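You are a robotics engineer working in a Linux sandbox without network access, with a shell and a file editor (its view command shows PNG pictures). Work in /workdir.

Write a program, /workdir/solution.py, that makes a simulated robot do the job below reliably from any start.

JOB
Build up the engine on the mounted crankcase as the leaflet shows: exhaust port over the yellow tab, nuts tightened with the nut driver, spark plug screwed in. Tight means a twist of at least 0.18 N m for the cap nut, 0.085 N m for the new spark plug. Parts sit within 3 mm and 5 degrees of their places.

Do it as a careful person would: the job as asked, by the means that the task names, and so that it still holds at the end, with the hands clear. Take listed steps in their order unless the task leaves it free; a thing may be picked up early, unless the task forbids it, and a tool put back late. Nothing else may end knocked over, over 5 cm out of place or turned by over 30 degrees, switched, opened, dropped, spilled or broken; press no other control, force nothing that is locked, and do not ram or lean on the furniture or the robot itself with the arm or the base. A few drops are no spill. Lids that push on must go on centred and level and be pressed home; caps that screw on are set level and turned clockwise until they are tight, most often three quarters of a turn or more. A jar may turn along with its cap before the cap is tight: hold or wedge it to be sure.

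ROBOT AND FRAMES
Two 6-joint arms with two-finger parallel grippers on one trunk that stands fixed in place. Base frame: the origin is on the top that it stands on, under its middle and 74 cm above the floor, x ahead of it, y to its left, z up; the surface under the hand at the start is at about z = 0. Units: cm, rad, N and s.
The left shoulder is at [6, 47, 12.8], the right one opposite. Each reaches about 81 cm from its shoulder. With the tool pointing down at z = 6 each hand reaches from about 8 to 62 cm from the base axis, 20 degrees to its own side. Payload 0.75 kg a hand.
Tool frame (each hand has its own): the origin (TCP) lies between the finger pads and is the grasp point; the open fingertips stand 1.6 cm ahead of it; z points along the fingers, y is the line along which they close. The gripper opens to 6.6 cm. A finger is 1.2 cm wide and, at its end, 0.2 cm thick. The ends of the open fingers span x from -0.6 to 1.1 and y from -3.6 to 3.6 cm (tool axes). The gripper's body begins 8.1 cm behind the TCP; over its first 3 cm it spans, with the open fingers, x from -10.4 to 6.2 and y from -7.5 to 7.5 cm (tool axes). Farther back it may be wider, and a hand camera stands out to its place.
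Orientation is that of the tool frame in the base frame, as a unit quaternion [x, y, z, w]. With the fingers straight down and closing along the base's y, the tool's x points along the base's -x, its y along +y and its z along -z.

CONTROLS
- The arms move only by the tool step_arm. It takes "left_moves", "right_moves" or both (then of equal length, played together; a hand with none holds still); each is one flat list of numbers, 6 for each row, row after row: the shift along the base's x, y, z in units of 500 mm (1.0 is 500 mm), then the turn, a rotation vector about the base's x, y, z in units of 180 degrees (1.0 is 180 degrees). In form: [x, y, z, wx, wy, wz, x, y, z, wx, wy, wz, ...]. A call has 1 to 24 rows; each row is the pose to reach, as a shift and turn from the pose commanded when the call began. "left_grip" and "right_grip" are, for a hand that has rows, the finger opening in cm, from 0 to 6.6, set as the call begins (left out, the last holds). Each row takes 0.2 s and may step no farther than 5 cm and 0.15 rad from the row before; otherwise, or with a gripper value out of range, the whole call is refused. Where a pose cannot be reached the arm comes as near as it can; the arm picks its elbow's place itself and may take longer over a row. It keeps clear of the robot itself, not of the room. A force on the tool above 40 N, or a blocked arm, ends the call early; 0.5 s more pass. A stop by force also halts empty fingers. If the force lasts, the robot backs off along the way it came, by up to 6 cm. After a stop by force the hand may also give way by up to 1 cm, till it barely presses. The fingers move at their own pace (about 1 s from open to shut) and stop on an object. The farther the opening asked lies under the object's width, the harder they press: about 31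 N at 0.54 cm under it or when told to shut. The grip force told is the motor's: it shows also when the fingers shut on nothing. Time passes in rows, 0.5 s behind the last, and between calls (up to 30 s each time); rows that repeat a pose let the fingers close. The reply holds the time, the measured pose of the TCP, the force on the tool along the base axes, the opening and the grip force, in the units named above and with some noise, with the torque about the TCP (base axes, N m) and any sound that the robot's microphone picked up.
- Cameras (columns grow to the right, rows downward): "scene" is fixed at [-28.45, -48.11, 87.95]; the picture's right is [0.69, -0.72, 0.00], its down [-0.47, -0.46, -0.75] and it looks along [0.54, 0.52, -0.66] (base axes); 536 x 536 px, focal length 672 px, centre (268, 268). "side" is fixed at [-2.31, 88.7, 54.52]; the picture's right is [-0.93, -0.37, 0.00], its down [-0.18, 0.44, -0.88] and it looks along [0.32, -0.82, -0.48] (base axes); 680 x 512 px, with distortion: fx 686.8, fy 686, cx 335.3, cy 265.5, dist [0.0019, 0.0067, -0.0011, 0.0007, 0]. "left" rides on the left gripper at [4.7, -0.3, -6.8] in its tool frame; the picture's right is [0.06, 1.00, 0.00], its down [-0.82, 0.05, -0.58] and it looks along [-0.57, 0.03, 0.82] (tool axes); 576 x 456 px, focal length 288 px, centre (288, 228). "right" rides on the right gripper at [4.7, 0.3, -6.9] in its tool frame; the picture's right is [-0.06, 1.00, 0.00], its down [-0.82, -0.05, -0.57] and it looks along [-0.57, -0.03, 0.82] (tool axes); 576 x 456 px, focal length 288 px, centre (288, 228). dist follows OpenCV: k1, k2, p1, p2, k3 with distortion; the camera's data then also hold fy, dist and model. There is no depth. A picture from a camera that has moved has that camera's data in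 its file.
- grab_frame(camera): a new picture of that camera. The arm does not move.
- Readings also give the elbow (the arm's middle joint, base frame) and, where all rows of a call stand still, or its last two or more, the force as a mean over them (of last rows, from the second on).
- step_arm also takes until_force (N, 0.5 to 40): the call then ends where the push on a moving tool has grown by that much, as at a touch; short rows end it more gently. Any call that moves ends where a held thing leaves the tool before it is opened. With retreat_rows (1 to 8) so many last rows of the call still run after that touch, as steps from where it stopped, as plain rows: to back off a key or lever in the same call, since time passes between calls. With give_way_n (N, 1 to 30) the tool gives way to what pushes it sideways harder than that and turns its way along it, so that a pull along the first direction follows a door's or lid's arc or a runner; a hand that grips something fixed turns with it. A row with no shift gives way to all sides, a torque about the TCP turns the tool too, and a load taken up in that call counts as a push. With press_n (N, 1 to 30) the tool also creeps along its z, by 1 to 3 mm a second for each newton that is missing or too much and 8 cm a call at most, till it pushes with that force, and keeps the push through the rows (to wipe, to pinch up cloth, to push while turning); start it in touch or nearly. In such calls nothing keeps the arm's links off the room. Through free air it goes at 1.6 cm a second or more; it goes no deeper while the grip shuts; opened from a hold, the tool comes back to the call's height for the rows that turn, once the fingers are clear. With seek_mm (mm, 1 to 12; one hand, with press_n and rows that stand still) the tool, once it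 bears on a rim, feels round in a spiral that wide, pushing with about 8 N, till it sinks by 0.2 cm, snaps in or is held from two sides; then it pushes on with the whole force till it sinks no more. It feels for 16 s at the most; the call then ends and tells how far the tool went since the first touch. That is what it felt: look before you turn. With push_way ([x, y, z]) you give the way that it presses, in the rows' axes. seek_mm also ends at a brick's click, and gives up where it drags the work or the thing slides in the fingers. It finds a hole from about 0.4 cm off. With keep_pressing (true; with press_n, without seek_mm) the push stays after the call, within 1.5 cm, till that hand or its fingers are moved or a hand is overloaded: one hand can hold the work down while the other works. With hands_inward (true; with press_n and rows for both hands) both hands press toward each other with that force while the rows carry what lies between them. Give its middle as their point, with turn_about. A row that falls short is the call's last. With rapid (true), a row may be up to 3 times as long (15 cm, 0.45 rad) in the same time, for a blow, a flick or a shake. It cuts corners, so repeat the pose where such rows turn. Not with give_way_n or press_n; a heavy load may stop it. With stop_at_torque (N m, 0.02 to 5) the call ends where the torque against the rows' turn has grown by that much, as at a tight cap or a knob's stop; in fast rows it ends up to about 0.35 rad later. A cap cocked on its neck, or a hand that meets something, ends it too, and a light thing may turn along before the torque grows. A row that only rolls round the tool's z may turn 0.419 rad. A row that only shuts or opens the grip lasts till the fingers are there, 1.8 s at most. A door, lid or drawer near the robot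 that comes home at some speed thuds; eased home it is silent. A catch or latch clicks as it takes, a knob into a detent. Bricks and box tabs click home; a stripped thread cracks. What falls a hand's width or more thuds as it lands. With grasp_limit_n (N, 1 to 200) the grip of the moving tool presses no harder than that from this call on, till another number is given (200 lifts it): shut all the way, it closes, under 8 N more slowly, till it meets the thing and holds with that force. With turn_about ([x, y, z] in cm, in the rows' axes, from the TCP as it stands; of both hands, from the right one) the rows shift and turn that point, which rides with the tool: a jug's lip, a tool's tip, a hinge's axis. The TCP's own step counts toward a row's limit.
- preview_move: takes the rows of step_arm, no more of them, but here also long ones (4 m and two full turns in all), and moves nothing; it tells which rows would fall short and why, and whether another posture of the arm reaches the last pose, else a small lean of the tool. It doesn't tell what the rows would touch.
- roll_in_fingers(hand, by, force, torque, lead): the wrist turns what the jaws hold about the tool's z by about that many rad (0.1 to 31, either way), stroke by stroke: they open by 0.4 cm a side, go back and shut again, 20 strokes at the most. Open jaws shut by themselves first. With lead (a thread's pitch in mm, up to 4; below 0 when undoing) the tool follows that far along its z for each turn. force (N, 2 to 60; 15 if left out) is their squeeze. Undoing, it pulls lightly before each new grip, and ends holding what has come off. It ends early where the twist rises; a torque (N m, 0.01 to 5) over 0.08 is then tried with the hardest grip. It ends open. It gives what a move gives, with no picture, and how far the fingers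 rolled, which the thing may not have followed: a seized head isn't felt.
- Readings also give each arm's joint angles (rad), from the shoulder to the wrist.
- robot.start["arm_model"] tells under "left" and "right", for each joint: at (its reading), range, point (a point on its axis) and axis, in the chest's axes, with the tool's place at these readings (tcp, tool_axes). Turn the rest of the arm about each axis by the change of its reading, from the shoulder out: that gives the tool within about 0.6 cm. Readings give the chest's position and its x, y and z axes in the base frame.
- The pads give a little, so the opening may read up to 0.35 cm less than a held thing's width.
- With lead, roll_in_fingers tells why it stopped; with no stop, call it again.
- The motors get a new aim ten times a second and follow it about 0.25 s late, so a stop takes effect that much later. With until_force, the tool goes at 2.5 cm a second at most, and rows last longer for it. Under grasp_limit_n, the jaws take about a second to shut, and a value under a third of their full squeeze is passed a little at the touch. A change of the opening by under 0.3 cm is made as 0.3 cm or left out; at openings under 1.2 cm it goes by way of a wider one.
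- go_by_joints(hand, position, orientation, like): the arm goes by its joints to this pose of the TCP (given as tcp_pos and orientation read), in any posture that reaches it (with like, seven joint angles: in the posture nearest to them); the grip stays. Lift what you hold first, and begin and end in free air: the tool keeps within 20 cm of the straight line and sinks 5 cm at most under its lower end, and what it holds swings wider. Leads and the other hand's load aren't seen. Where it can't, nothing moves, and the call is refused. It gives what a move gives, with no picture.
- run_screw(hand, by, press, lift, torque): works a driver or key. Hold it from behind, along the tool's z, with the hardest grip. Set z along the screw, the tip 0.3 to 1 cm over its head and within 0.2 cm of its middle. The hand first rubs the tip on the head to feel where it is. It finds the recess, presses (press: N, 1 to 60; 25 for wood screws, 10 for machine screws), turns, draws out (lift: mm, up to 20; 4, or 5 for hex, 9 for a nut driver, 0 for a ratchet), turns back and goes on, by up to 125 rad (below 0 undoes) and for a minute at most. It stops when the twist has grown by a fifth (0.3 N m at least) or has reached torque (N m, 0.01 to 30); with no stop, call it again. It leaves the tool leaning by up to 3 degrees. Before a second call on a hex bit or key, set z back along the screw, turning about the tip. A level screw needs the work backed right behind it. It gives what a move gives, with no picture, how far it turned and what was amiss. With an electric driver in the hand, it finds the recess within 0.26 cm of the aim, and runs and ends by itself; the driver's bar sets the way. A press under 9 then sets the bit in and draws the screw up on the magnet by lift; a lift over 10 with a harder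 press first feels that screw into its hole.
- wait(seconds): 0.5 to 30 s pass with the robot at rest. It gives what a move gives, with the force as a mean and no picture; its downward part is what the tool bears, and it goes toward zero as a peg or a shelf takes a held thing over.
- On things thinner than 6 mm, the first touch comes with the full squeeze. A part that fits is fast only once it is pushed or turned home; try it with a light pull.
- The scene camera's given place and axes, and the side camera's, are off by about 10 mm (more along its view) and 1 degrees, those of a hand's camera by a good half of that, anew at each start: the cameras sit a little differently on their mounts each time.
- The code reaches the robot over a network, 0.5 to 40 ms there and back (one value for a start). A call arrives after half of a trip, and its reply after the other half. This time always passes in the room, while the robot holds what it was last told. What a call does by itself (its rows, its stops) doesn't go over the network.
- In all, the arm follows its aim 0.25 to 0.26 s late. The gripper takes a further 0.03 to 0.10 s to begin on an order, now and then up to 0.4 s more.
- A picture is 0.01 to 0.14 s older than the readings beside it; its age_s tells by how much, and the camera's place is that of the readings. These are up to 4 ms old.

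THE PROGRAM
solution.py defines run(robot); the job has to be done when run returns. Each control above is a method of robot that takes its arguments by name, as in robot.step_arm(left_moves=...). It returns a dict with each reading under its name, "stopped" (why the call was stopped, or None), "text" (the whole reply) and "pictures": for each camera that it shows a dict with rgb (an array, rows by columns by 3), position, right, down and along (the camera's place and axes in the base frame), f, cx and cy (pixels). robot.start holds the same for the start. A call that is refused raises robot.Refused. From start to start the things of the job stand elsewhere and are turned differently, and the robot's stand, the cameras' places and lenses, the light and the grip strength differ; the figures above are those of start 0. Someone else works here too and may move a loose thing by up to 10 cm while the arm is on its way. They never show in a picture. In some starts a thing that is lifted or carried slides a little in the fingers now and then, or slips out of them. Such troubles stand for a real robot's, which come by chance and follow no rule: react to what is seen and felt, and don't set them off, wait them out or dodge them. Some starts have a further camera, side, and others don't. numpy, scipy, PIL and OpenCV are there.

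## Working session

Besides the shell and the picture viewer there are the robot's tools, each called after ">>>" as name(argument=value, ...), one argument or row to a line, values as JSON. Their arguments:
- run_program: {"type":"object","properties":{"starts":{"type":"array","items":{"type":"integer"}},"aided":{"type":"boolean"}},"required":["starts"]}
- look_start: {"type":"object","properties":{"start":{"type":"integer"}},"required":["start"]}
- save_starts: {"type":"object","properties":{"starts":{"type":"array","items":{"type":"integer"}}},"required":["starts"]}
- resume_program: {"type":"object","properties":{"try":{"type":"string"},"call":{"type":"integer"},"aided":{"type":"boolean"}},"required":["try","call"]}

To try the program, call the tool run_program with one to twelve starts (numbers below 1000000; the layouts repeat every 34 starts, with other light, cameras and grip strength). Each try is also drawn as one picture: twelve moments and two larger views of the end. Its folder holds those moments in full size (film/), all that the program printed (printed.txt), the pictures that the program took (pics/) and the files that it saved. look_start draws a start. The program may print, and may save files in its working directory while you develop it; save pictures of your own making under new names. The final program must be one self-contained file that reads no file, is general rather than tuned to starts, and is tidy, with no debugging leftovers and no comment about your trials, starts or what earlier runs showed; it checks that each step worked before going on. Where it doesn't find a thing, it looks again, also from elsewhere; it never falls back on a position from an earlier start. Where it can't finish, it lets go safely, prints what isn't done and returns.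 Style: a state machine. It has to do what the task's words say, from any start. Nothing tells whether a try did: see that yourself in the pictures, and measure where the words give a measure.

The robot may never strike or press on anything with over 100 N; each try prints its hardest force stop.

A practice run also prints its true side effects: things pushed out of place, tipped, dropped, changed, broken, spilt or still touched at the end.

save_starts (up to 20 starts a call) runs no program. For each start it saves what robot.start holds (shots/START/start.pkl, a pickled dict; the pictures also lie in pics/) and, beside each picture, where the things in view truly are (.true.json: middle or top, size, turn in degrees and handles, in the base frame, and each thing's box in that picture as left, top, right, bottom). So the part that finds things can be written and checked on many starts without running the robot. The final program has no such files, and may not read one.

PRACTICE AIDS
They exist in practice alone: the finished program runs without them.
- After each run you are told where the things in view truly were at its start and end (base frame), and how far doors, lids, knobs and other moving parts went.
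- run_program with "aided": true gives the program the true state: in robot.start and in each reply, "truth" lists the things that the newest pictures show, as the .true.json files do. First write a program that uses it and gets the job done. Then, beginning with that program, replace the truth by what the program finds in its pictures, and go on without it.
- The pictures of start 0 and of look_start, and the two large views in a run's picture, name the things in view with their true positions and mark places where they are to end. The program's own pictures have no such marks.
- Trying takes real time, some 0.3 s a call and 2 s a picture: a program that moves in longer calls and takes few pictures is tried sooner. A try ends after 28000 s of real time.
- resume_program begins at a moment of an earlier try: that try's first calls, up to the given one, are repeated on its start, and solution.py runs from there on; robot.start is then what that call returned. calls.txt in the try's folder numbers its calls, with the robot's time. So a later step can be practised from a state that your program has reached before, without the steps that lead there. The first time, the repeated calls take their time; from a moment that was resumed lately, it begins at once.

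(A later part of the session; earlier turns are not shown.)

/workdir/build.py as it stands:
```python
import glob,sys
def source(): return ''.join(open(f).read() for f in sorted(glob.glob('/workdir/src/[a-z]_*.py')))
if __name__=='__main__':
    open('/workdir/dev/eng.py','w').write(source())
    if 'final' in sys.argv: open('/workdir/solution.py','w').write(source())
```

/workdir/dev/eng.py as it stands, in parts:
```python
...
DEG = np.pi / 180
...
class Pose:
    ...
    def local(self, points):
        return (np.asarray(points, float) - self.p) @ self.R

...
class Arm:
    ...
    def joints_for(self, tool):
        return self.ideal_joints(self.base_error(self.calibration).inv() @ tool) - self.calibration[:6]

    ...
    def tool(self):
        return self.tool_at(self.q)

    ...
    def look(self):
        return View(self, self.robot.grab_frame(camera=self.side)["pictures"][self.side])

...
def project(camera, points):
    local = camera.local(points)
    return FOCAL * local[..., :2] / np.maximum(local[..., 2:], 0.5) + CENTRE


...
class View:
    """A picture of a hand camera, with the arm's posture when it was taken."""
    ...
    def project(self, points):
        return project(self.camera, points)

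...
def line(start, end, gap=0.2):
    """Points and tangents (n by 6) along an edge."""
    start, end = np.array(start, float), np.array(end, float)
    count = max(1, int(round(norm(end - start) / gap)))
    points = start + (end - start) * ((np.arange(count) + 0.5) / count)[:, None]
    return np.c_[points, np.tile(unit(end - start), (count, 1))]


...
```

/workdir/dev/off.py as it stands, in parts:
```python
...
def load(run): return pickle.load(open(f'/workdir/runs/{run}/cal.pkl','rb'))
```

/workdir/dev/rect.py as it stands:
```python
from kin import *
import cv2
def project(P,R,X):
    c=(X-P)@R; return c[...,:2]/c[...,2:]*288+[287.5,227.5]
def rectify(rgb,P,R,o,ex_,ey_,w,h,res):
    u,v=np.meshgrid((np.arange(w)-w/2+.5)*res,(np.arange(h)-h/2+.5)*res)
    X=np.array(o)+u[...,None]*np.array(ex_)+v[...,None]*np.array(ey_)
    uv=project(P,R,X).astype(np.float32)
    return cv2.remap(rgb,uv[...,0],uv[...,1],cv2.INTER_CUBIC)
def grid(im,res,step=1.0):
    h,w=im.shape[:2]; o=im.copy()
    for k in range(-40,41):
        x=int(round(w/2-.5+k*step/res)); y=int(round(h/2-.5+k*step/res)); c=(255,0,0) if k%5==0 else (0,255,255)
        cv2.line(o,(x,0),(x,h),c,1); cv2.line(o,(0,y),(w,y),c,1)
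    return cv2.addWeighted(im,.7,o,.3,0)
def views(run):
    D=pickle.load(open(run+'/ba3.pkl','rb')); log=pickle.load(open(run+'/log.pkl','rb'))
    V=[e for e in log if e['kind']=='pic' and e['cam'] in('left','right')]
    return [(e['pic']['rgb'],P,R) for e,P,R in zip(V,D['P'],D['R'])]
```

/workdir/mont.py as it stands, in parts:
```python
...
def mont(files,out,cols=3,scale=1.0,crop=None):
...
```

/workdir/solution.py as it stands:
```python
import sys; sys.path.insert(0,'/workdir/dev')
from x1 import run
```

```bash
cd /workdir; cut -c1-170 runs/010_start1/log.txt; echo; cut -c1-170 runs/010_start22/log.txt; ls runs/010_start0 runs/010_start0/pics | head -120
```

```text
[46 68s] miss 0.17
[46 68s] [31.75  1.84 -0.  ] 0.754
[46 68s] SNAP survey call 46 real 131
[76 127s] crank left 5 [31.8   1.8  -0.04] [ 0.16 -0.06 -0.81] 0.714 0.202
[76 127s] crank right 5 [31.8   1.78  0.02] [ 0.03 -0.08 -0.72] 0.683 0.202
[76 127s] SNAP crank call 76 real 257
[76 127s] plans base gasket 40
[78 151s] seen base gasket left [49.71 35.94  1.42] -76.239 0.978
[84 157s] settled 0.029
[85 158s] settled 0.01
[86 160s] width 5.85 9.2
[88 161s] in hand [-0.03  0.01  0.02] [-0.62 -0.18  0.08] 0.792 5.85
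[88 161s] SNAP took0 call 88 real 305
[92 169s] in hand [ 0.01  0.01 -0.01] [-0.04  0.76 -0.13] 0.652 5.85
[103 179s] settled 0.204
[104 180s] entered -0.931 [-0.06  0.07] [-0.14 -0.01 -0.03] [  4.3 -10.6   3.9] None
[105 182s] down 5.5 5.017 [-0.03 -0.  ] [-0.45 -0.31  0.  ] [  4.8 -10.5   4. ] None
[106 182s] down 3.9 3.947 [0.03 0.06] [-0.27 -0.11 -0.14] [ 3.7 -7.7  3.2] None
[107 184s] down 2.3 2.667 [-0.07  0.03] [-0.08  0.04  0.06] [ 2.7 -6.3  2.7] None
[108 185s] down 0.7 0.677 [-0.   -0.06] [-0.09 -0.   -0.03] [-0.6  1.8  3.8] None
[111 189s] SNAP set0 call 111 real 371
[111 189s] plans barrel 12
[115 197s] seen barrel left [17.68  2.47 -0.05] -126.04 0.957
[119 202s] settled 0.069
[130 212s] settled 0.062
[131 213s]   > step_arm {'grasp_limit_n': 200, 'left_grip': 0.0} | stopped in row 1 (left hand): the force on the tool passed its limit at 40 N (the readings are from aft
[131 213s] width 5.97 32.3
[133 214s] in hand [-0.03  0.09  0.07] [-0.32  0.34 -0.1 ] 0.827 5.97
[133 214s] SNAP took1 call 133 real 418
[137 221s] in hand [-0.01  0.01 -0.01] [-0.07  0.11  0.53] 0.83 5.97
[148 232s] settled 0.692
[149 233s] entered 0.695 [-0.07  0.07] [-0.68  1.17  0.21] [ 2.3 -3.   2. ] None
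[151 234s] in hand [ 0.   -0.21  0.03] [-3.15 -0.01 -0.83] 0.782 5.97
[162 244s] settled 1.035
[163 247s] entered 0.007 [-0.53 -0.04] [-1.26  0.87 -0.05] [  9.4 -14.6  10.5] None
[165 248s] in hand [-0.02 -0.14  0.01] [-2.1   0.33  0.35] 0.774 5.97
[176 259s] settled 0.059
[177 261s] entered 0.642 [-0.33 -0.06] [-0.54  0.8  -0.3 ] [ 1.5 -2.3  1.4] None
[179 261s] in hand [ 0.   -0.1   0.03] [-1.42 -0.04  0.04] 0.818 5.97
[190 272s] settled 0.25
[191 275s] entered -0.124 [-0.13  0.17] [-1.72  0.65  0.46] [  8.2 -14.4  10.5] None
[193 276s] in hand [-0.   -0.08  0.  ] [-1.23 -0.   -0.01] 0.789 5.97
[194 278s] down 5.175 7.705 [-0.6   0.14] [ 0.73  1.95 -0.51] [  9.7 -14.7  19.8] None
[195 280s] down 3.45 7.783 [-0.7   0.18] [ 2.8   3.3  -0.32] [  9.4 -13.   29. ] None
[196 282s]   > step_arm {} | stopped in row 10 (left hand): the force on the tool passed its limit at 40 N (the readings are from after the stop); the commanded pose is n
[196 282s] down 1.725 7.812 [-0.69  0.25] [ 3.55  3.62 -0.15] [ 0.7 -1.1  2.6] stopped in row 10 (left hand): the force on the tool passed its limit at 40 N (the readings
[197 285s]   > step_arm {} | stopped in row 10 (left hand): the force on the tool passed its limit at 40 N (the readings are from after the stop); the commanded pose is n
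[197 285s] down 0.0 7.886 [-0.68  0.44] [ 6.81  4.18 -0.39] [-1.3  0.3 -0.5] stopped in row 10 (left hand): the force on the tool passed its limit at 40 N (the readings a
[200 288s] SNAP set1 call 200 real 631
[200 288s] plans head gasket 52
[202 291s] seen head gasket left [52.02 26.59  1.37] -76.186 0.91
[206 296s] settled 0.053
[209 298s] settled 0.082
[210 300s] width 5.85 9.6
[212 302s] in hand [0.02 0.05 0.09] [-0.43 -0.35 -0.29] 0.811 5.85
[212 302s] SNAP took2 call 212 real 661
[216 308s] in hand [-0.05  0.03  0.11] [-1.25 -0.01  2.34] 0.124 5.81
[227 318s] settled 0.266
[228 319s] entered 0.043 [-0.03 -0.09] [-1.21  0.67 -0.36] [  4.3 -10.7   3.3] None
[230 320s] in hand [ 0.04 -0.03  0.03] [-1.02 -1.75  0.04] 0.126 5.81
[241 330s] settled 0.253
[242 332s] entered 0.869 [-0.04 -0.12] [-0.64  1.05 -0.46] [ 3.3 -5.1  4.2] None
[244 333s] in hand [-0.02 -0.1   0.22] [-1.92 -1.52  2.03] 0.139 5.81
[255 343s] settled 0.435
[256 345s] entered 0.392 [ 0.01 -0.16] [-0.76  0.9  -0.15] [ 3.8 -9.4  4.6] None
[258 345s] in hand [ 0.07 -0.07  0.01] [ 0.67 -0.27  0.29] 0.153 5.81
[269 355s] settled 1.003
[270 357s] entered 0.793 [-0.03 -0.15] [-0.48  1.34 -0.24] [ 2.7 -6.3  4.2] None
[272 358s] in hand [ 0.07 -0.01  0.02] [-0.   -1.24 -0.01] 0.134 5.81
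[273 360s] down 1.1 1.724 [-0.01  0.03] [-1.58  1.15  0.12] [  8.  -15.9   7.8] None
[274 360s] down 0.7 1.357 [-0.01  0.04] [-1.23  1.02 -0.04] [  5.5 -14.5   7.7] None
[277 364s] SNAP set2 call 277 real 824
[277 364s] plans head 56
[279 368s] seen head left [35.11 46.76 -0.04] 31.449 0.85
[284 373s] settled 0.051
[290 379s] settled 0.121
[291 381s] width 5.93 32.7
[293 382s] in hand [ 0.   -0.08 -0.04] [-0.01 -0.05 -0.2 ] 0.291 5.93
[293 382s] SNAP took3 call 293 real 860
[296 387s] in hand [-0.01 -0.01 -0.02] [-0.45  0.32 -0.21] 0.292 5.93
[307 397s] settled 0.48
[308 398s] entered 0.341 [-0.01 -0.42] [-1.16  0.65 -0.45] [ 1.6 -4.6  7.7] None
[310 399s] in hand [-0.1  -0.05  0.18] [-0.01  0.77  0.38] 0.27 5.93
[321 409s] settled 0.047
[322 411s] entered 0.473 [ 0.03 -0.32] [-0.97  0.99 -0.35] [ 1.2 -4.   7.9] None
[324 411s] in hand [-0.11  0.    0.12] [0.45 1.45 0.98] 0.252 5.93
[333 420s] settled 0.048
[334 421s] entered 0.51 [-0.01 -0.4 ] [-0.81  0.71 -0.2 ] [ 1.2 -4.  11.6] None
[336 422s] in hand [-0.09 -0.03  0.12] [-1.2  -0.2   0.69] 0.327 5.93
[347 432s] settled 0.146
[348 434s] entered 0.601 [-0.05 -0.34] [-0.81  1.13 -0.23] [ 3.4 -9.6 15.5] None
[350 435s] in hand [-0.03 -0.01  0.13] [-0.52 -0.55  0.5 ] 0.27 5.93
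[351 437s] down 0.65 2.721 [ 0.01 -0.38] [-0.36  1.45 -0.11] [ 2.3 -6.1 18.2] None
[352 438s] down 0.0 2.698 [-0.02 -0.45] [ 0.15  2.12 -0.13] [-1.1 -3.4 23.6] None
[355 443s] SNAP set3 call 355 real 1080

[46 70s] miss 0.159
[46 70s] [21.9  -3.08  0.  ] 0.734
[46 70s] SNAP survey call 46 real 138
[74 128s] crank left 5 [21.98 -2.95 -0.09] [-0.15 -0.07  0.09] 0.755 0.186
[74 128s] crank right 5 [21.97 -2.91 -0.12] [ 0.23 -0.09  0.04] 0.763 0.186
[74 128s] SNAP crank call 74 real 264
[74 128s] plans base gasket 38
[77 156s] seen base gasket left [34.61 23.03  1.36] -81.524 0.974
[79 159s] settled 0.022
[80 160s] settled 0.03
[81 162s] width 5.83 9.9
[83 163s] in hand [-0.03  0.02  0.03] [-0.88 -0.22  0.19] 0.841 5.83
[83 163s] SNAP took0 call 83 real 313
[86 167s] in hand [0.01 0.02 0.01] [ 0.34  0.76 -0.22] 0.807 5.83
[88 169s] settled 0.031
[89 170s] entered -0.688 [ 0.04 -0.08] [-0.26  0.04 -0.25] [ 1.1 -3.4  1.5] None
[90 171s] down 5.5 5.464 [-0.04 -0.07] [ 0.01 -0.07  0.13] [ 0.2 -4.5  5.5] None
[91 172s] down 3.9 3.354 [ 0.04 -0.09] [-0.35  0.02 -0.06] [ 1.6 -4.8  4.6] None
[92 173s] down 2.3 2.156 [ 0.03 -0.09] [-0.07 -0.16  0.14] [ 0.  -5.1  5.2] None
[93 175s] down 0.7 0.72 [ 0.03 -0.1 ] [-0.53  0.07  0.09] [ 4.2 -4.2 14.9] None
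[96 178s] SNAP set0 call 96 real 351
[96 178s] plans barrel 3
runs/010_start0:
calls.txt
eng_used.py
film
film.png
log.txt
pics
printed.txt
snap_crank.pkl
snap_set0.pkl
snap_set1.pkl
snap_set2.pkl
snap_set3.pkl
snap_survey.pkl
snap_took0.pkl
snap_took1.pkl
snap_took2.pkl
snap_took3.pkl
solution.py

runs/010_start0/pics:
000_left.json
000_left.png
000_right.json
000_right.png
000_scene.json
000_scene.png
000_side.json
000_side.png
007_left.json
007_left.png
009_left.json
009_left.png
013_left.json
013_left.png
015_left.json
015_left.png
018_left.json
018_left.png
020_left.json
020_left.png
023_left.json
023_left.png
025_left.json
025_left.png
027_left.json
027_left.png
033_right.json
033_right.png
035_right.json
035_right.png
038_right.json
038_right.png
041_right.json
041_right.png
043_right.json
043_right.png
046_right.json
046_right.png
048_right.json
048_right.png
051_right.json
051_right.png
053_right.json
053_right.png
059_left.json
059_left.png
061_left.json
061_left.png
064_left.json
064_left.png
068_left.json
068_left.png
070_left.json
070_left.png
077_right.json
077_right.png
080_right.json
080_right.png
085_right.json
085_right.png
090_right.json
090_right.png
095_right.json
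095_right.png
098_left.json
098_left.png
105_left.json
105_left.png
110_left.json
110_left.png
131_left.json
131_left.png
136_left.json
136_left.png
153_left.json
153_left.png
158_left.json
158_left.png
167_left.json
167_left.png
182_left.json
182_left.png
191_left.json
191_left.png
205_left.json
205_left.png
213_left.json
213_left.png
216_left.json
216_left.png
230_left.json
230_left.png
234_left.json
234_left.png
248_left.json
248_left.png
263_left.json
263_left.png
278_left.json
```

```bash
cd /workdir; cat mont.py; ls runs/010_start0/pics/*.png | tail -25; ls runs/010_start1/pics/*.png | tail -25; cat runs/010_start0/calls.txt | sed -n 108,145p
```

```text
import sys, glob, numpy as np, cv2
def mont(files,out,cols=3,scale=1.0,crop=None):
    ims=[]
    for f in files:
        im=cv2.imread(f) if isinstance(f,str) else f
        if crop: im=im[crop[1]:crop[3],crop[0]:crop[2]]
        im=cv2.resize(im,None,fx=scale,fy=scale,interpolation=cv2.INTER_CUBIC)
        if isinstance(f,str): cv2.putText(im,f.split('/')[-1][:-4],(3,15),0,0.5,(0,0,255),1)
        ims.append(im)
    h=max(i.shape[0] for i in ims); w=max(i.shape[1] for i in ims)
    ims=[cv2.copyMakeBorder(i,0,h-i.shape[0],0,w-i.shape[1],0) for i in ims]
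    while len(ims)%cols: ims.append(np.zeros_like(ims[0]))
    cv2.imwrite(out,np.vstack([np.hstack(ims[r:r+cols]) for r in range(0,len(ims),cols)]))
if __name__=='__main__':
    mont(sys.argv[4:],sys.argv[1],int(sys.argv[2]),float(sys.argv[3]))
runs/010_start0/pics/131_left.png
runs/010_start0/pics/136_left.png
runs/010_start0/pics/153_left.png
runs/010_start0/pics/158_left.png
runs/010_start0/pics/167_left.png
runs/010_start0/pics/182_left.png
runs/010_start0/pics/191_left.png
runs/010_start0/pics/205_left.png
runs/010_start0/pics/213_left.png
runs/010_start0/pics/216_left.png
runs/010_start0/pics/230_left.png
runs/010_start0/pics/234_left.png
runs/010_start0/pics/248_left.png
runs/010_start0/pics/263_left.png
runs/010_start0/pics/278_left.png
runs/010_start0/pics/293_left.png
runs/010_start0/pics/298_left.png
runs/010_start0/pics/301_left.png
runs/010_start0/pics/319_left.png
runs/010_start0/pics/323_left.png
runs/010_start0/pics/330_left.png
runs/010_start0/pics/344_left.png
runs/010_start0/pics/359_left.png
runs/010_start0/pics/373_left.png
runs/010_start0/pics/379_left.png
runs/010_start1/pics/134_left.png
runs/010_start1/pics/139_left.png
runs/010_start1/pics/158_left.png
runs/010_start1/pics/163_left.png
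runs/010_start1/pics/178_left.png
runs/010_start1/pics/193_left.png
runs/010_start1/pics/208_left.png
runs/010_start1/pics/223_left.png
runs/010_start1/pics/230_left.png
runs/010_start1/pics/233_left.png
runs/010_start1/pics/243_left.png
runs/010_start1/pics/248_left.png
runs/010_start1/pics/262_left.png
runs/010_start1/pics/277_left.png
runs/010_start1/pics/292_left.png
runs/010_start1/pics/307_left.png
runs/010_start1/pics/312_left.png
runs/010_start1/pics/314_left.png
runs/010_start1/pics/329_left.png
runs/010_start1/pics/332_left.png
runs/010_start1/pics/347_left.png
runs/010_start1/pics/361_left.png
runs/010_start1/pics/374_left.png
runs/010_start1/pics/388_left.png
runs/010_start1/pics/394_left.png
108 187.4 s step_arm
109 187.4 s grab_frame
110 188.4 s step_arm
111 190.8 s step_arm
112 191.5 s step_arm
113 191.5 s grab_frame
114 192.9 s step_arm
115 193.6 s step_arm
116 194.9 s step_arm
117 196.0 s step_arm
118 196.9 s step_arm
119 197.8 s step_arm
120 198.8 s step_arm
121 199.7 s step_arm
122 200.6 s step_arm
123 201.5 s step_arm
124 202.4 s step_arm
125 203.3 s step_arm
126 204.3 s step_arm
127 206.0 s step_arm
128 207.5 s step_arm
129 207.5 s grab_frame
130 209.1 s step_arm
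131 212.2 s step_arm
132 213.2 s step_arm
133 213.2 s grab_frame
134 213.9 s step_arm
135 214.8 s step_arm
136 215.7 s step_arm
137 216.6 s step_arm
138 217.6 s step_arm
139 218.5 s step_arm
140 220.0 s step_arm
141 220.9 s step_arm
142 220.9 s grab_frame
143 221.6 s step_arm
144 222.6 s step_arm
145 223.5 s step_arm
```

View /workdir/runs/010_start0/film.png

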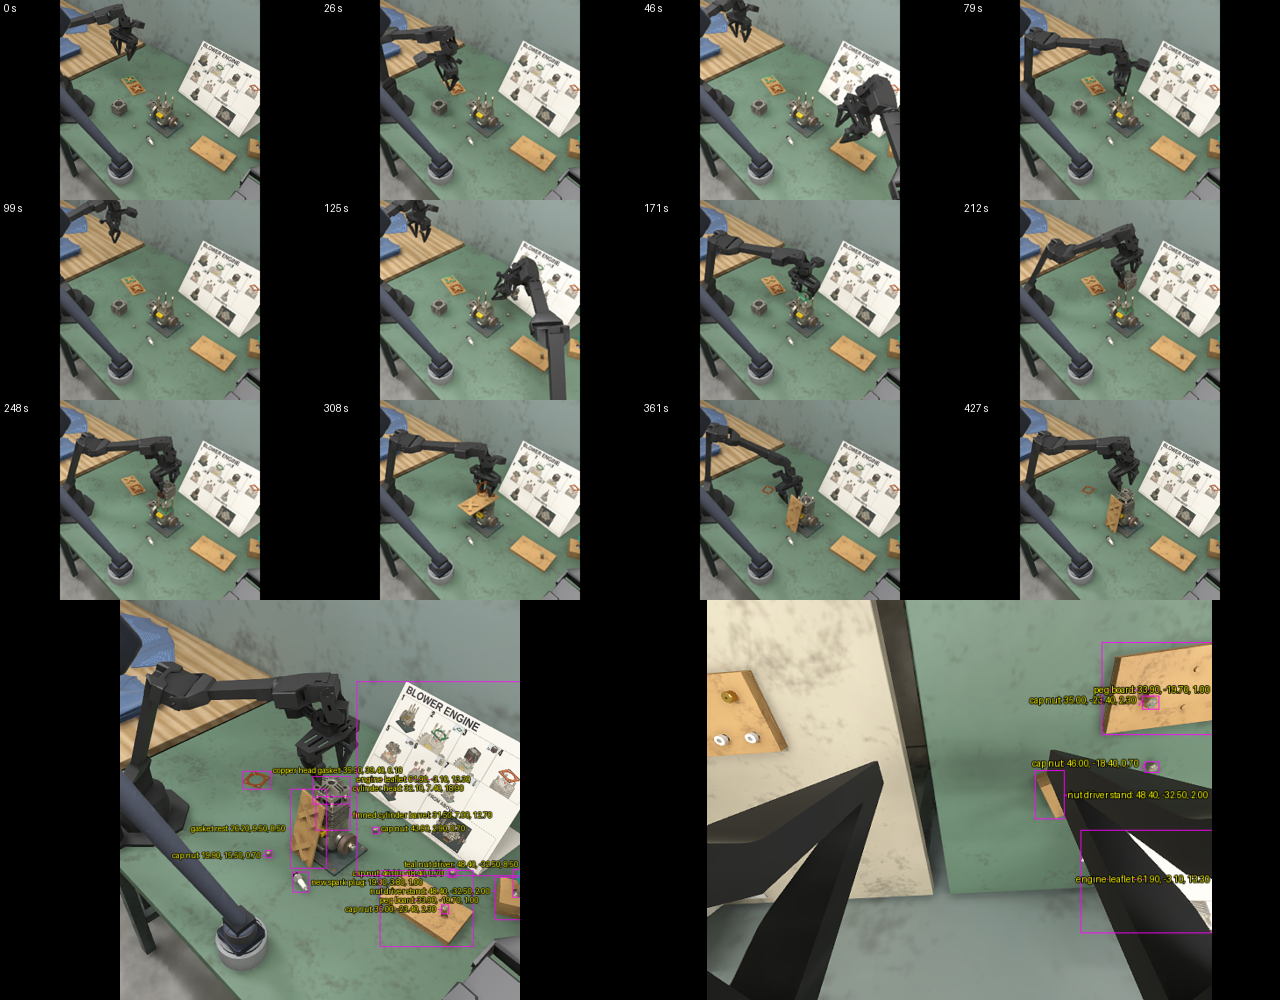

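```bash
cd /workdir; P=runs/010_start0/pics; python3 mont.py view/m.png 3 0.75 $P/098_left.png $P/110_left.png $P/136_left.png $P/153_left.png $P/158_left.png $P/167_left.png $P/205_left.png $P/213_left.png $P/216_left.png; P=runs/010_start1/pics; python3 mont.py view/m2.png 3 0.75 $P/139_left.png $P/158_left.png $P/163_left.png $P/178_left.png $P/230_left.png $P/233_left.png $P/243_left.png $P/248_left.png $P/312_left.png
```

```text
(no output)
```

View /workdir/view/m.png

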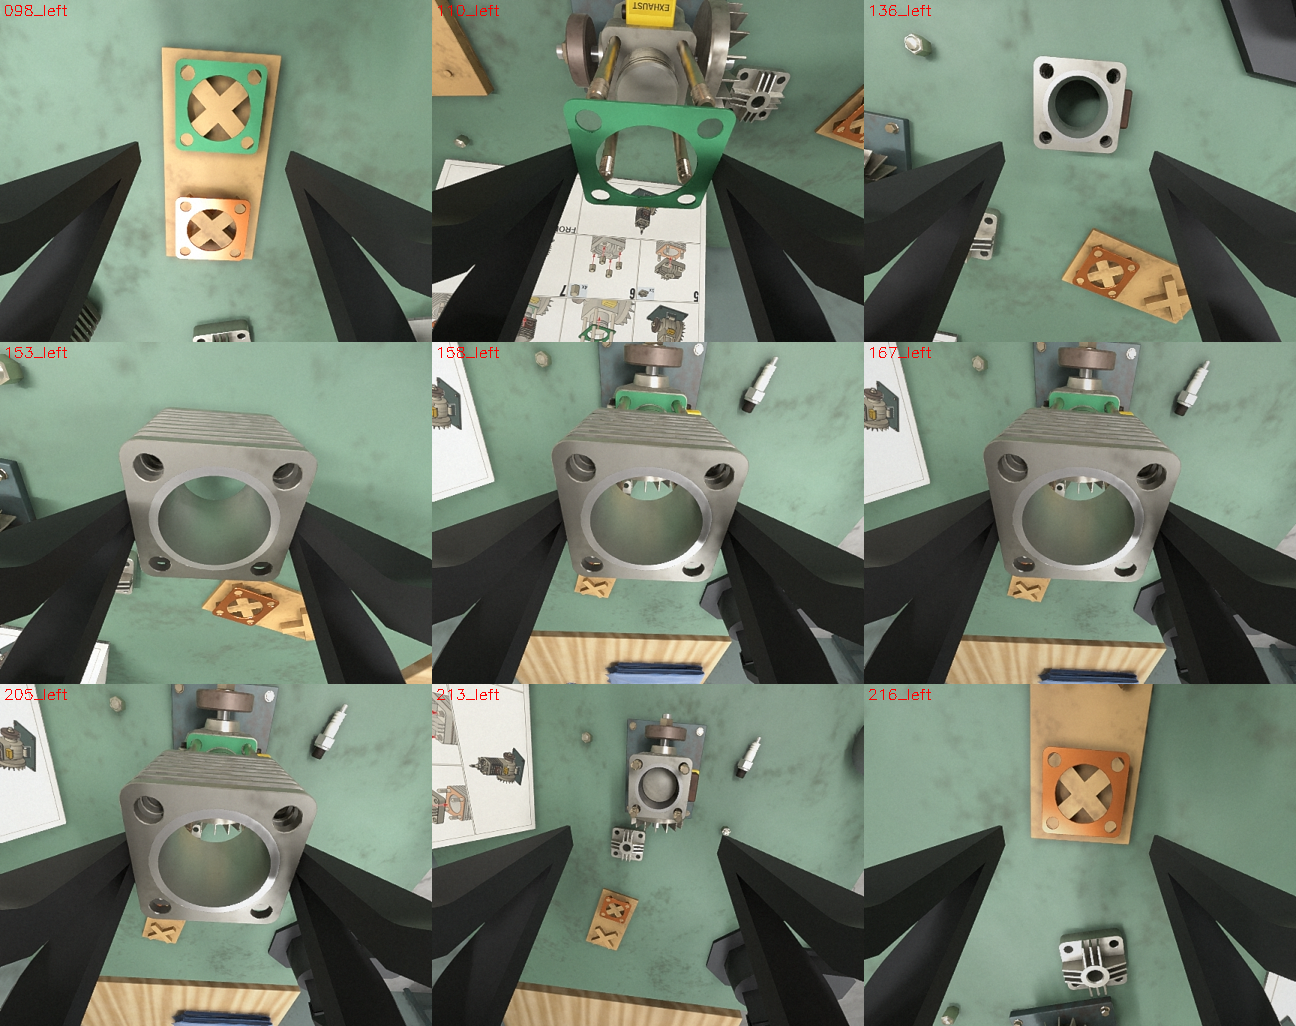

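View /workdir/view/m2.png

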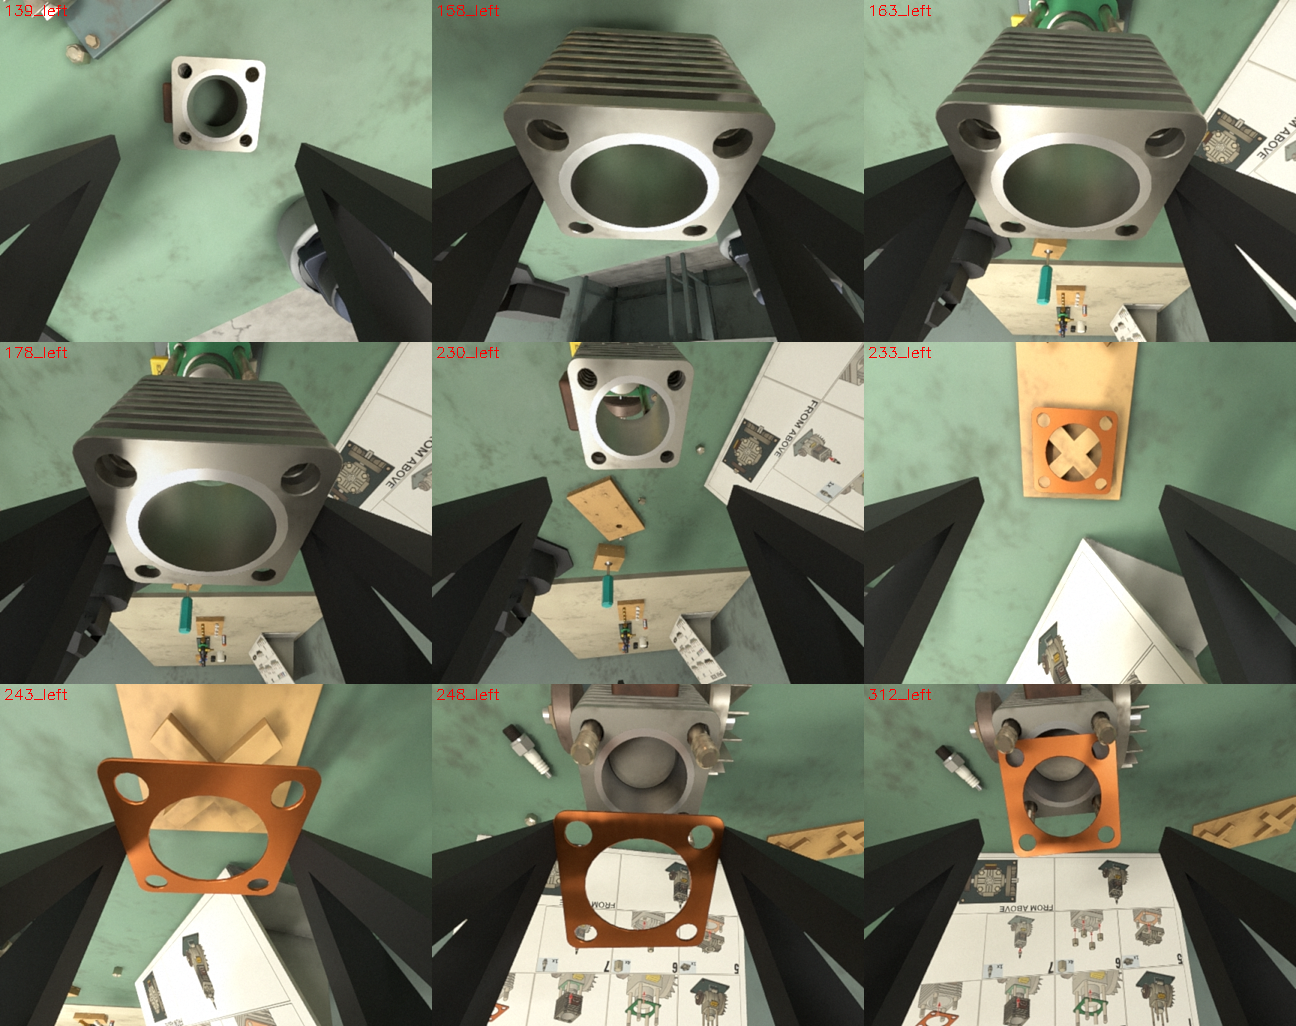

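```bash
cd /workdir; P=runs/010_start0/pics; python3 mont.py view/m.png 2 1.0 $P/216_left.png $P/230_left.png $P/105_left.png $P/234_left.png; cat runs/010_start0/printed.txt | head -30
```

```text
(no output)
```

View /workdir/view/m.png

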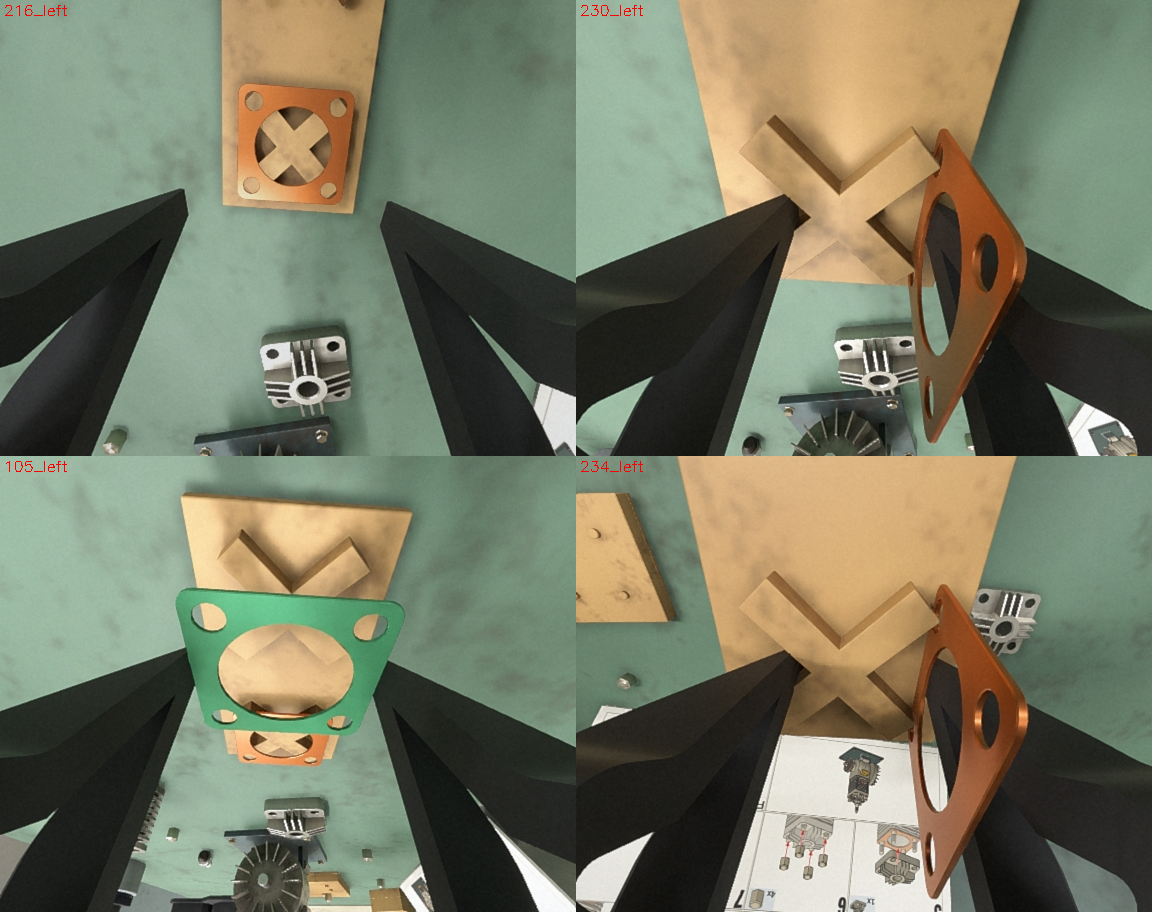

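```bash
cd /workdir; ls runs; for d in runs/00[789]*; do echo $d; ls $d | head; done; cat dev/t24.py dev/t25.py; cat runs/009_start*/solution.py | head -70
```

```text
003_start3
004_start0
005_start0
005_start12
005_start3
005_start7
006_start0
007_start0
008_start0
009_start0
009_start5
010_start0
010_start1
010_start22
runs/007_start0
calls.txt
film
film.png
pics
printed.txt
solution.py
runs/008_start0
calls.txt
film
film.png
fr.pkl
pics
printed.txt
solution.py
runs/009_start0
calls.txt
film
film.png
fr.pkl
o.txt
pics
printed.txt
solution.py
runs/009_start5
calls.txt
film
film.png
fr.pkl
o.txt
pics
printed.txt
solution.py
from off import *
import json,glob
out={}
for s in range(34):
    st=pickle.load(open(f'/workdir/shots/{s}/start.pkl','rb')); res=[]
    for c,p in st['pictures'].items():
        hsv=cv2.cvtColor(p['rgb'],cv2.COLOR_RGB2HSV); m=((hsv[...,0]>21)&(hsv[...,0]<33)&(hsv[...,1]>160)&(hsv[...,2]>110)).astype(np.uint8)
        n,l,stt,cen=cv2.connectedComponentsWithStats(m); cam=camera_pose(p)
        for k in np.argsort(-stt[1:,4])[:3]+1:
            if stt[k,4]<25: continue
            d=cam.R@np.r_[(cen[k]-[p['cx'],p['cy']])/p['f'],1]; x=cam.p+d*(9-cam.p[2])/d[2]
            if 10<x[0]<42 and abs(x[1])<25: res.append(x[:2]+[3.9,0]); break
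    T={t['name']:t for f in glob.glob(f'/workdir/shots/{s}/pics/*.true.json') for t in json.load(open(f))['things']}
    if res:
        c=np.median(res,0); out[s]=c; print(s,c.round(0),len(res),'L %.0f R %.0f'%(norm(c-[6,47]),norm(c-[6,-47])),T.get('teal nut driver',{}).get('centre'))
pickle.dump(out,open('/workdir/dev/crank.pkl','wb'))
arms,V=load('006_start0'); a=arms[0]
print(st['arm_model']['left'] if 0 else '')
for z in(13,20,23,25,27,29,31): print(z,np.sqrt(60.55**2-(z+19.97-12.8)**2).round(1),end='; ')
from off import *
from rect import grid
arms,V=load('006_start0')
log=pickle.load(open('/workdir/runs/006_start0/log.pkl','rb')); E=[e for e in log if e['kind']=='pic' and e['cam'] in('left','right')]
ims=[]
for i in (53,55,56,57):
    v=V[i]; o=arms[1-arms.index(v.arm)]; o.take_readings(E[i]['o'])
    k=log.index(E[i]) if 0 else [j for j,e in enumerate(log) if e is E[i]][0]
    o.take_readings([e for e in log[:k] if e['kind']=='move'][-1]['o']); T=o.tool
    eye=T.local(v.camera.p); ax=X if abs(eye[1])>abs(eye[0]) else Y; print(i,eye)
    u,w=np.meshgrid((np.arange(560)-279.5)*.05,(np.arange(560)-279.5)*.05)
    P=T(u[...,None]*ax+(w[...,None]-10)*Z); im=sample(v.rgb,v.project(P))[...,::-1]
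    ims.append(grid((255*(im/255.)**.6).astype(np.uint8),.05,1.0))
mont(ims,'/workdir/view/m.png',4,.85)
import sys; sys.path.insert(0,'/workdir/dev')
from kin import *
def run(robot):
    np.set_printoptions(suppress=True,linewidth=200,precision=2)
    log=[]; rng=np.random.default_rng(5); out=[]; f=open('o.txt','w')
    L=Arm(robot,'left',log); R=Arm(robot,'right',log)
    for A,p,Rr in((L,np.array([30,16,26.]),down(-30)),(R,np.array([36,-16,26.]),down(40))):
        o=robot.go_by_joints(hand=A.side,position=list(map(float,p)),orientation=list(map(float,Rot.from_matrix(Rr).as_quat())))
        A.p,A.R=p,Rr; print(o['text'],file=f)
    for k in range(4):
        g=robot.grab_frame(camera='left'); c=g['pictures']['left']; o=robot.wait(seconds=.5)
        print(g['text'],g['taken'],c['position'],c['along']*100,c['right']*100,o['time'],o['left_tcp_pos'],o['left_orientation'],o['left_joint angles'],file=f)
    print(robot.preview_move(left_moves=[0,0,0.02,0,0,0,2,0,0,0,0,0])['text'],file=f)
    Q0={A:ik(A.side,A.p,A.R) for A in (L,R)}
    def play(tag,seq):
        a={}
        for A in (L,R):
            P=[fk(A.side,Q0[A]+np.radians(d)) for d in seq]
            a[A.side+'_moves']=[float(x) for p,Rr in P for x in np.r_[(p-A.p)/50,rv(Rr@A.R.T)/np.pi]]
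            A.p,A.R=P[-1]
        o=robot.step_arm(**a)
        out.append((tag,np.array(seq),[np.degrees(q6(o,A.side)-Q0[A]) for A in (L,R)],o))
    t=np.zeros(6)
    for k in range(120):
        t=np.clip(t+rng.normal(0,1,6)*rng.choice([.15,.4,1.0],6)*(rng.random(6)<.6),-3,3)
        play('r',[t]); 
        if k%3==0: play('h',[t])
    pickle.dump((out,Q0[L],Q0[R]),open('fr.pkl','wb'))
import sys; sys.path.insert(0,'/workdir/dev')
from kin import *
def run(robot):
    np.set_printoptions(suppress=True,linewidth=200,precision=2)
    log=[]; rng=np.random.default_rng(5); out=[]; f=open('o.txt','w')
    L=Arm(robot,'left',log); R=Arm(robot,'right',log)
    for A,p,Rr in((L,np.array([30,16,26.]),down(-30)),(R,np.array([36,-16,26.]),down(40))):
        o=robot.go_by_joints(hand=A.side,position=list(map(float,p)),orientation=list(map(float,Rot.from_matrix(Rr).as_quat())))
        A.p,A.R=p,Rr; print(o['text'],file=f)
    for k in range(4):
        g=robot.grab_frame(camera='left'); c=g['pictures']['left']; o=robot.wait(seconds=.5)
        print(g['text'],g['taken'],c['position'],c['along']*100,c['right']*100,o['time'],o['left_tcp_pos'],o['left_orientation'],o['left_joint angles'],file=f)
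    print(robot.preview_move(left_moves=[0,0,0.02,0,0,0,2,0,0,0,0,0])['text'],file=f)
    Q0={A:ik(A.side,A.p,A.R) for A in (L,R)}
    def play(tag,seq):
        a={}
        for A in (L,R):
            P=[fk(A.side,Q0[A]+np.radians(d)) for d in seq]
            a[A.side+'_moves']=[float(x) for p,Rr in P for x in np.r_[(p-A.p)/50,rv(Rr@A.R.T)/np.pi]]
            A.p,A.R=P[-1]
        o=robot.step_arm(**a)
        out.append((tag,np.array(seq),[np.degrees(q6(o,A.side)-Q0[A]) for A in (L,R)],o))
    t=np.zeros(6)
    for k in range(120):
        t=np.clip(t+rng.normal(0,1,6)*rng.choice([.15,.4,1.0],6)*(rng.random(6)<.6),-3,3)
        play('r',[t]); 
        if k%3==0: play('h',[t])
    pickle.dump((out,Q0[L],Q0[R]),open('fr.pkl','wb'))
```

```bash
cd /workdir; cat > dev/t26.py <<'E'
import pickle,numpy as np,cv2
ims=[]
for run in('009_start0','009_start5'):
    out,QL,QR=pickle.load(open(f'/workdir/runs/{run}/fr.pkl','rb'))
    for a in(0,1):
        aim=np.array([o[1][-1] for o in out]); q=np.array([o[2][a] for o in out]); row=[]
        for j in range(6):
            im=np.full((260,215,3),255,np.uint8); dq=np.diff(q[:,j]); lag=(aim-q)[1:,j]
            f=lambda x,y:(int(107+x*100),int(110-y*100))
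            for g in np.arange(-1.5,1.1,.5): cv2.line(im,f(-1,g),f(1,g),(200,200,200) if g else(0,0,0))
            cv2.line(im,f(0,-2),f(0,2),(0,0,0))
            for x,y,o in zip(dq,lag,out[1:]): cv2.circle(im,f(np.clip(x,-1,1),y),2,(255,0,0) if o[0]=='r' else(0,0,255),-1)
            row.append(im)
        ims.append(np.hstack(row))
cv2.imwrite('/workdir/view/m.png',np.vstack(ims))
E
python3 dev/t26.py
```

```text
(no output)
```

View /workdir/view/m.png

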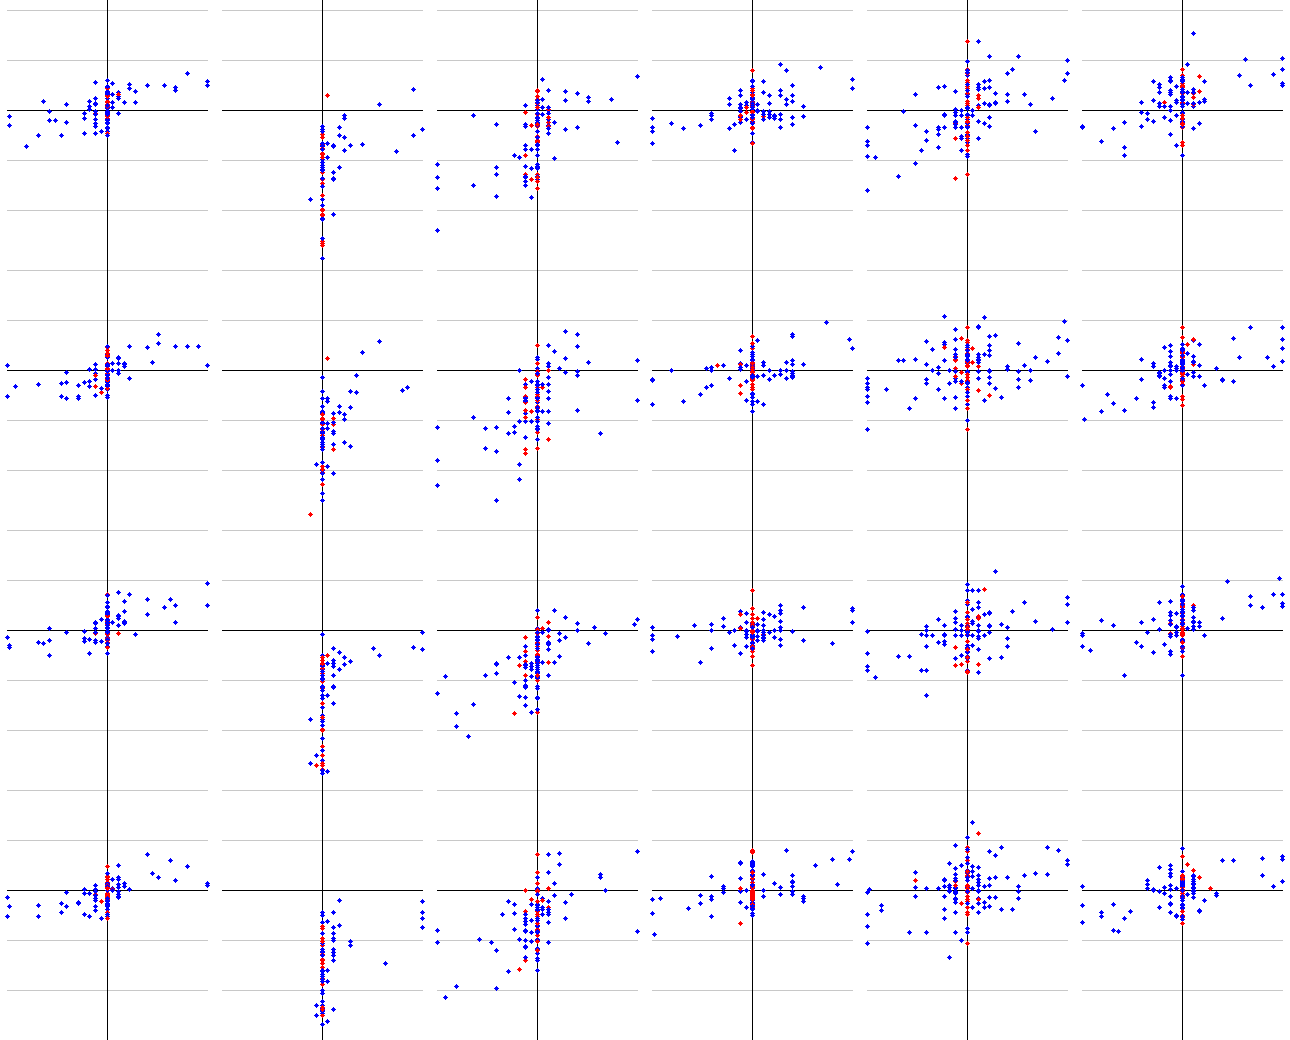

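```bash
cd /workdir; cat > dev/t27.py <<'E'
from off import *
import eng as E
E.trace=print
job,n=pickle.load(open('/workdir/runs/010_start1/snap_took2.pkl','rb'))
arm=job.arms[0]; part=job.parts[2]; print(arm.tool.p,part.pose.p)
for t in job.others: print(t.name,t.pose.p,t.pose.yaw/DEG)
leaf=[t for t in job.others if 'leaf' in t.name][0]
v=arm.look.__self__ if 0 else None
import json
ims=[]
for k in ('233','243','248'):
    f=f'/workdir/runs/010_start1/pics/{k}_left'; pic=json.load(open(f+'.json')); pic['rgb']=cv2.imread(f+'.png')[...,::-1]
    v=View(arm,pic); print(v.tool.p,v.tool.R[:,2],arm.joints_for(v.tool))
    im=cv2.imread(f+'.png'); P=leaf.pose(np.concatenate([line((-21,0,0),(21,0,0)),line((-21,0,0),(-21,0,32)),line((21,0,0),(21,0,32)),line((-21,0,32),(21,0,32))])[:,:3])
    for p in v.project(P[v.camera.local(P)[:,2]>1]): cv2.circle(im,tuple(np.clip(p,-9999,9999).astype(int).tolist()),1,(0,0,255),-1)
    ims.append(im)
mont(ims,'/workdir/view/m.png',3,.7)
E
python3 build.py; cd dev; python3 t27.py; sed -n 210,218p ../runs/010_start1/calls.txt
```

```text
[51.79 26.71  6.8 ] [52.02 26.59  1.37]
cap nut [ 35.8 -25.4   0. ] -119.0
cap nut [ 30.7 -38.2   0. ] 51.99999999999999
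cap nut [27.1  9.8  0. ] -55.0
cap nut [ 45.9 -12.8   0. ] -136.0
new spark plug [36.9 -9.6  0. ] 118.00000000000001
peg board [ 28.5 -28.5   0. ] -64.0
gasket rest [50.8 31.6  0. ] -76.0
engine leaflet [51.84 -0.76  0.  ] -98.0
teal nut driver [ 27.  -45.5   1.6] -107.0
nut driver stand [ 27.  -45.5   0. ] -107.0
[52.24 25.38 11.59] [-0.05  0.24 -0.97] [ 0.51  0.71  0.89 -0.2   1.72 -0.82]
[51.79 26.7   6.8 ] [ 0.05 -0.21 -0.98] [ 0.34  0.49  1.42  0.19  1.13 -1.06]
[31.81  1.56 20.61] [ 0.21  0.03 -0.98] [ 1.13  0.58  0.81 -0.23  1.7   1.09]
210 300.5 s step_arm
211 301.8 s step_arm
212 301.8 s grab_frame
213 302.9 s step_arm
214 306.6 s step_arm
215 307.5 s step_arm
216 307.5 s grab_frame
217 308.6 s step_arm
218 309.5 s step_arm
```

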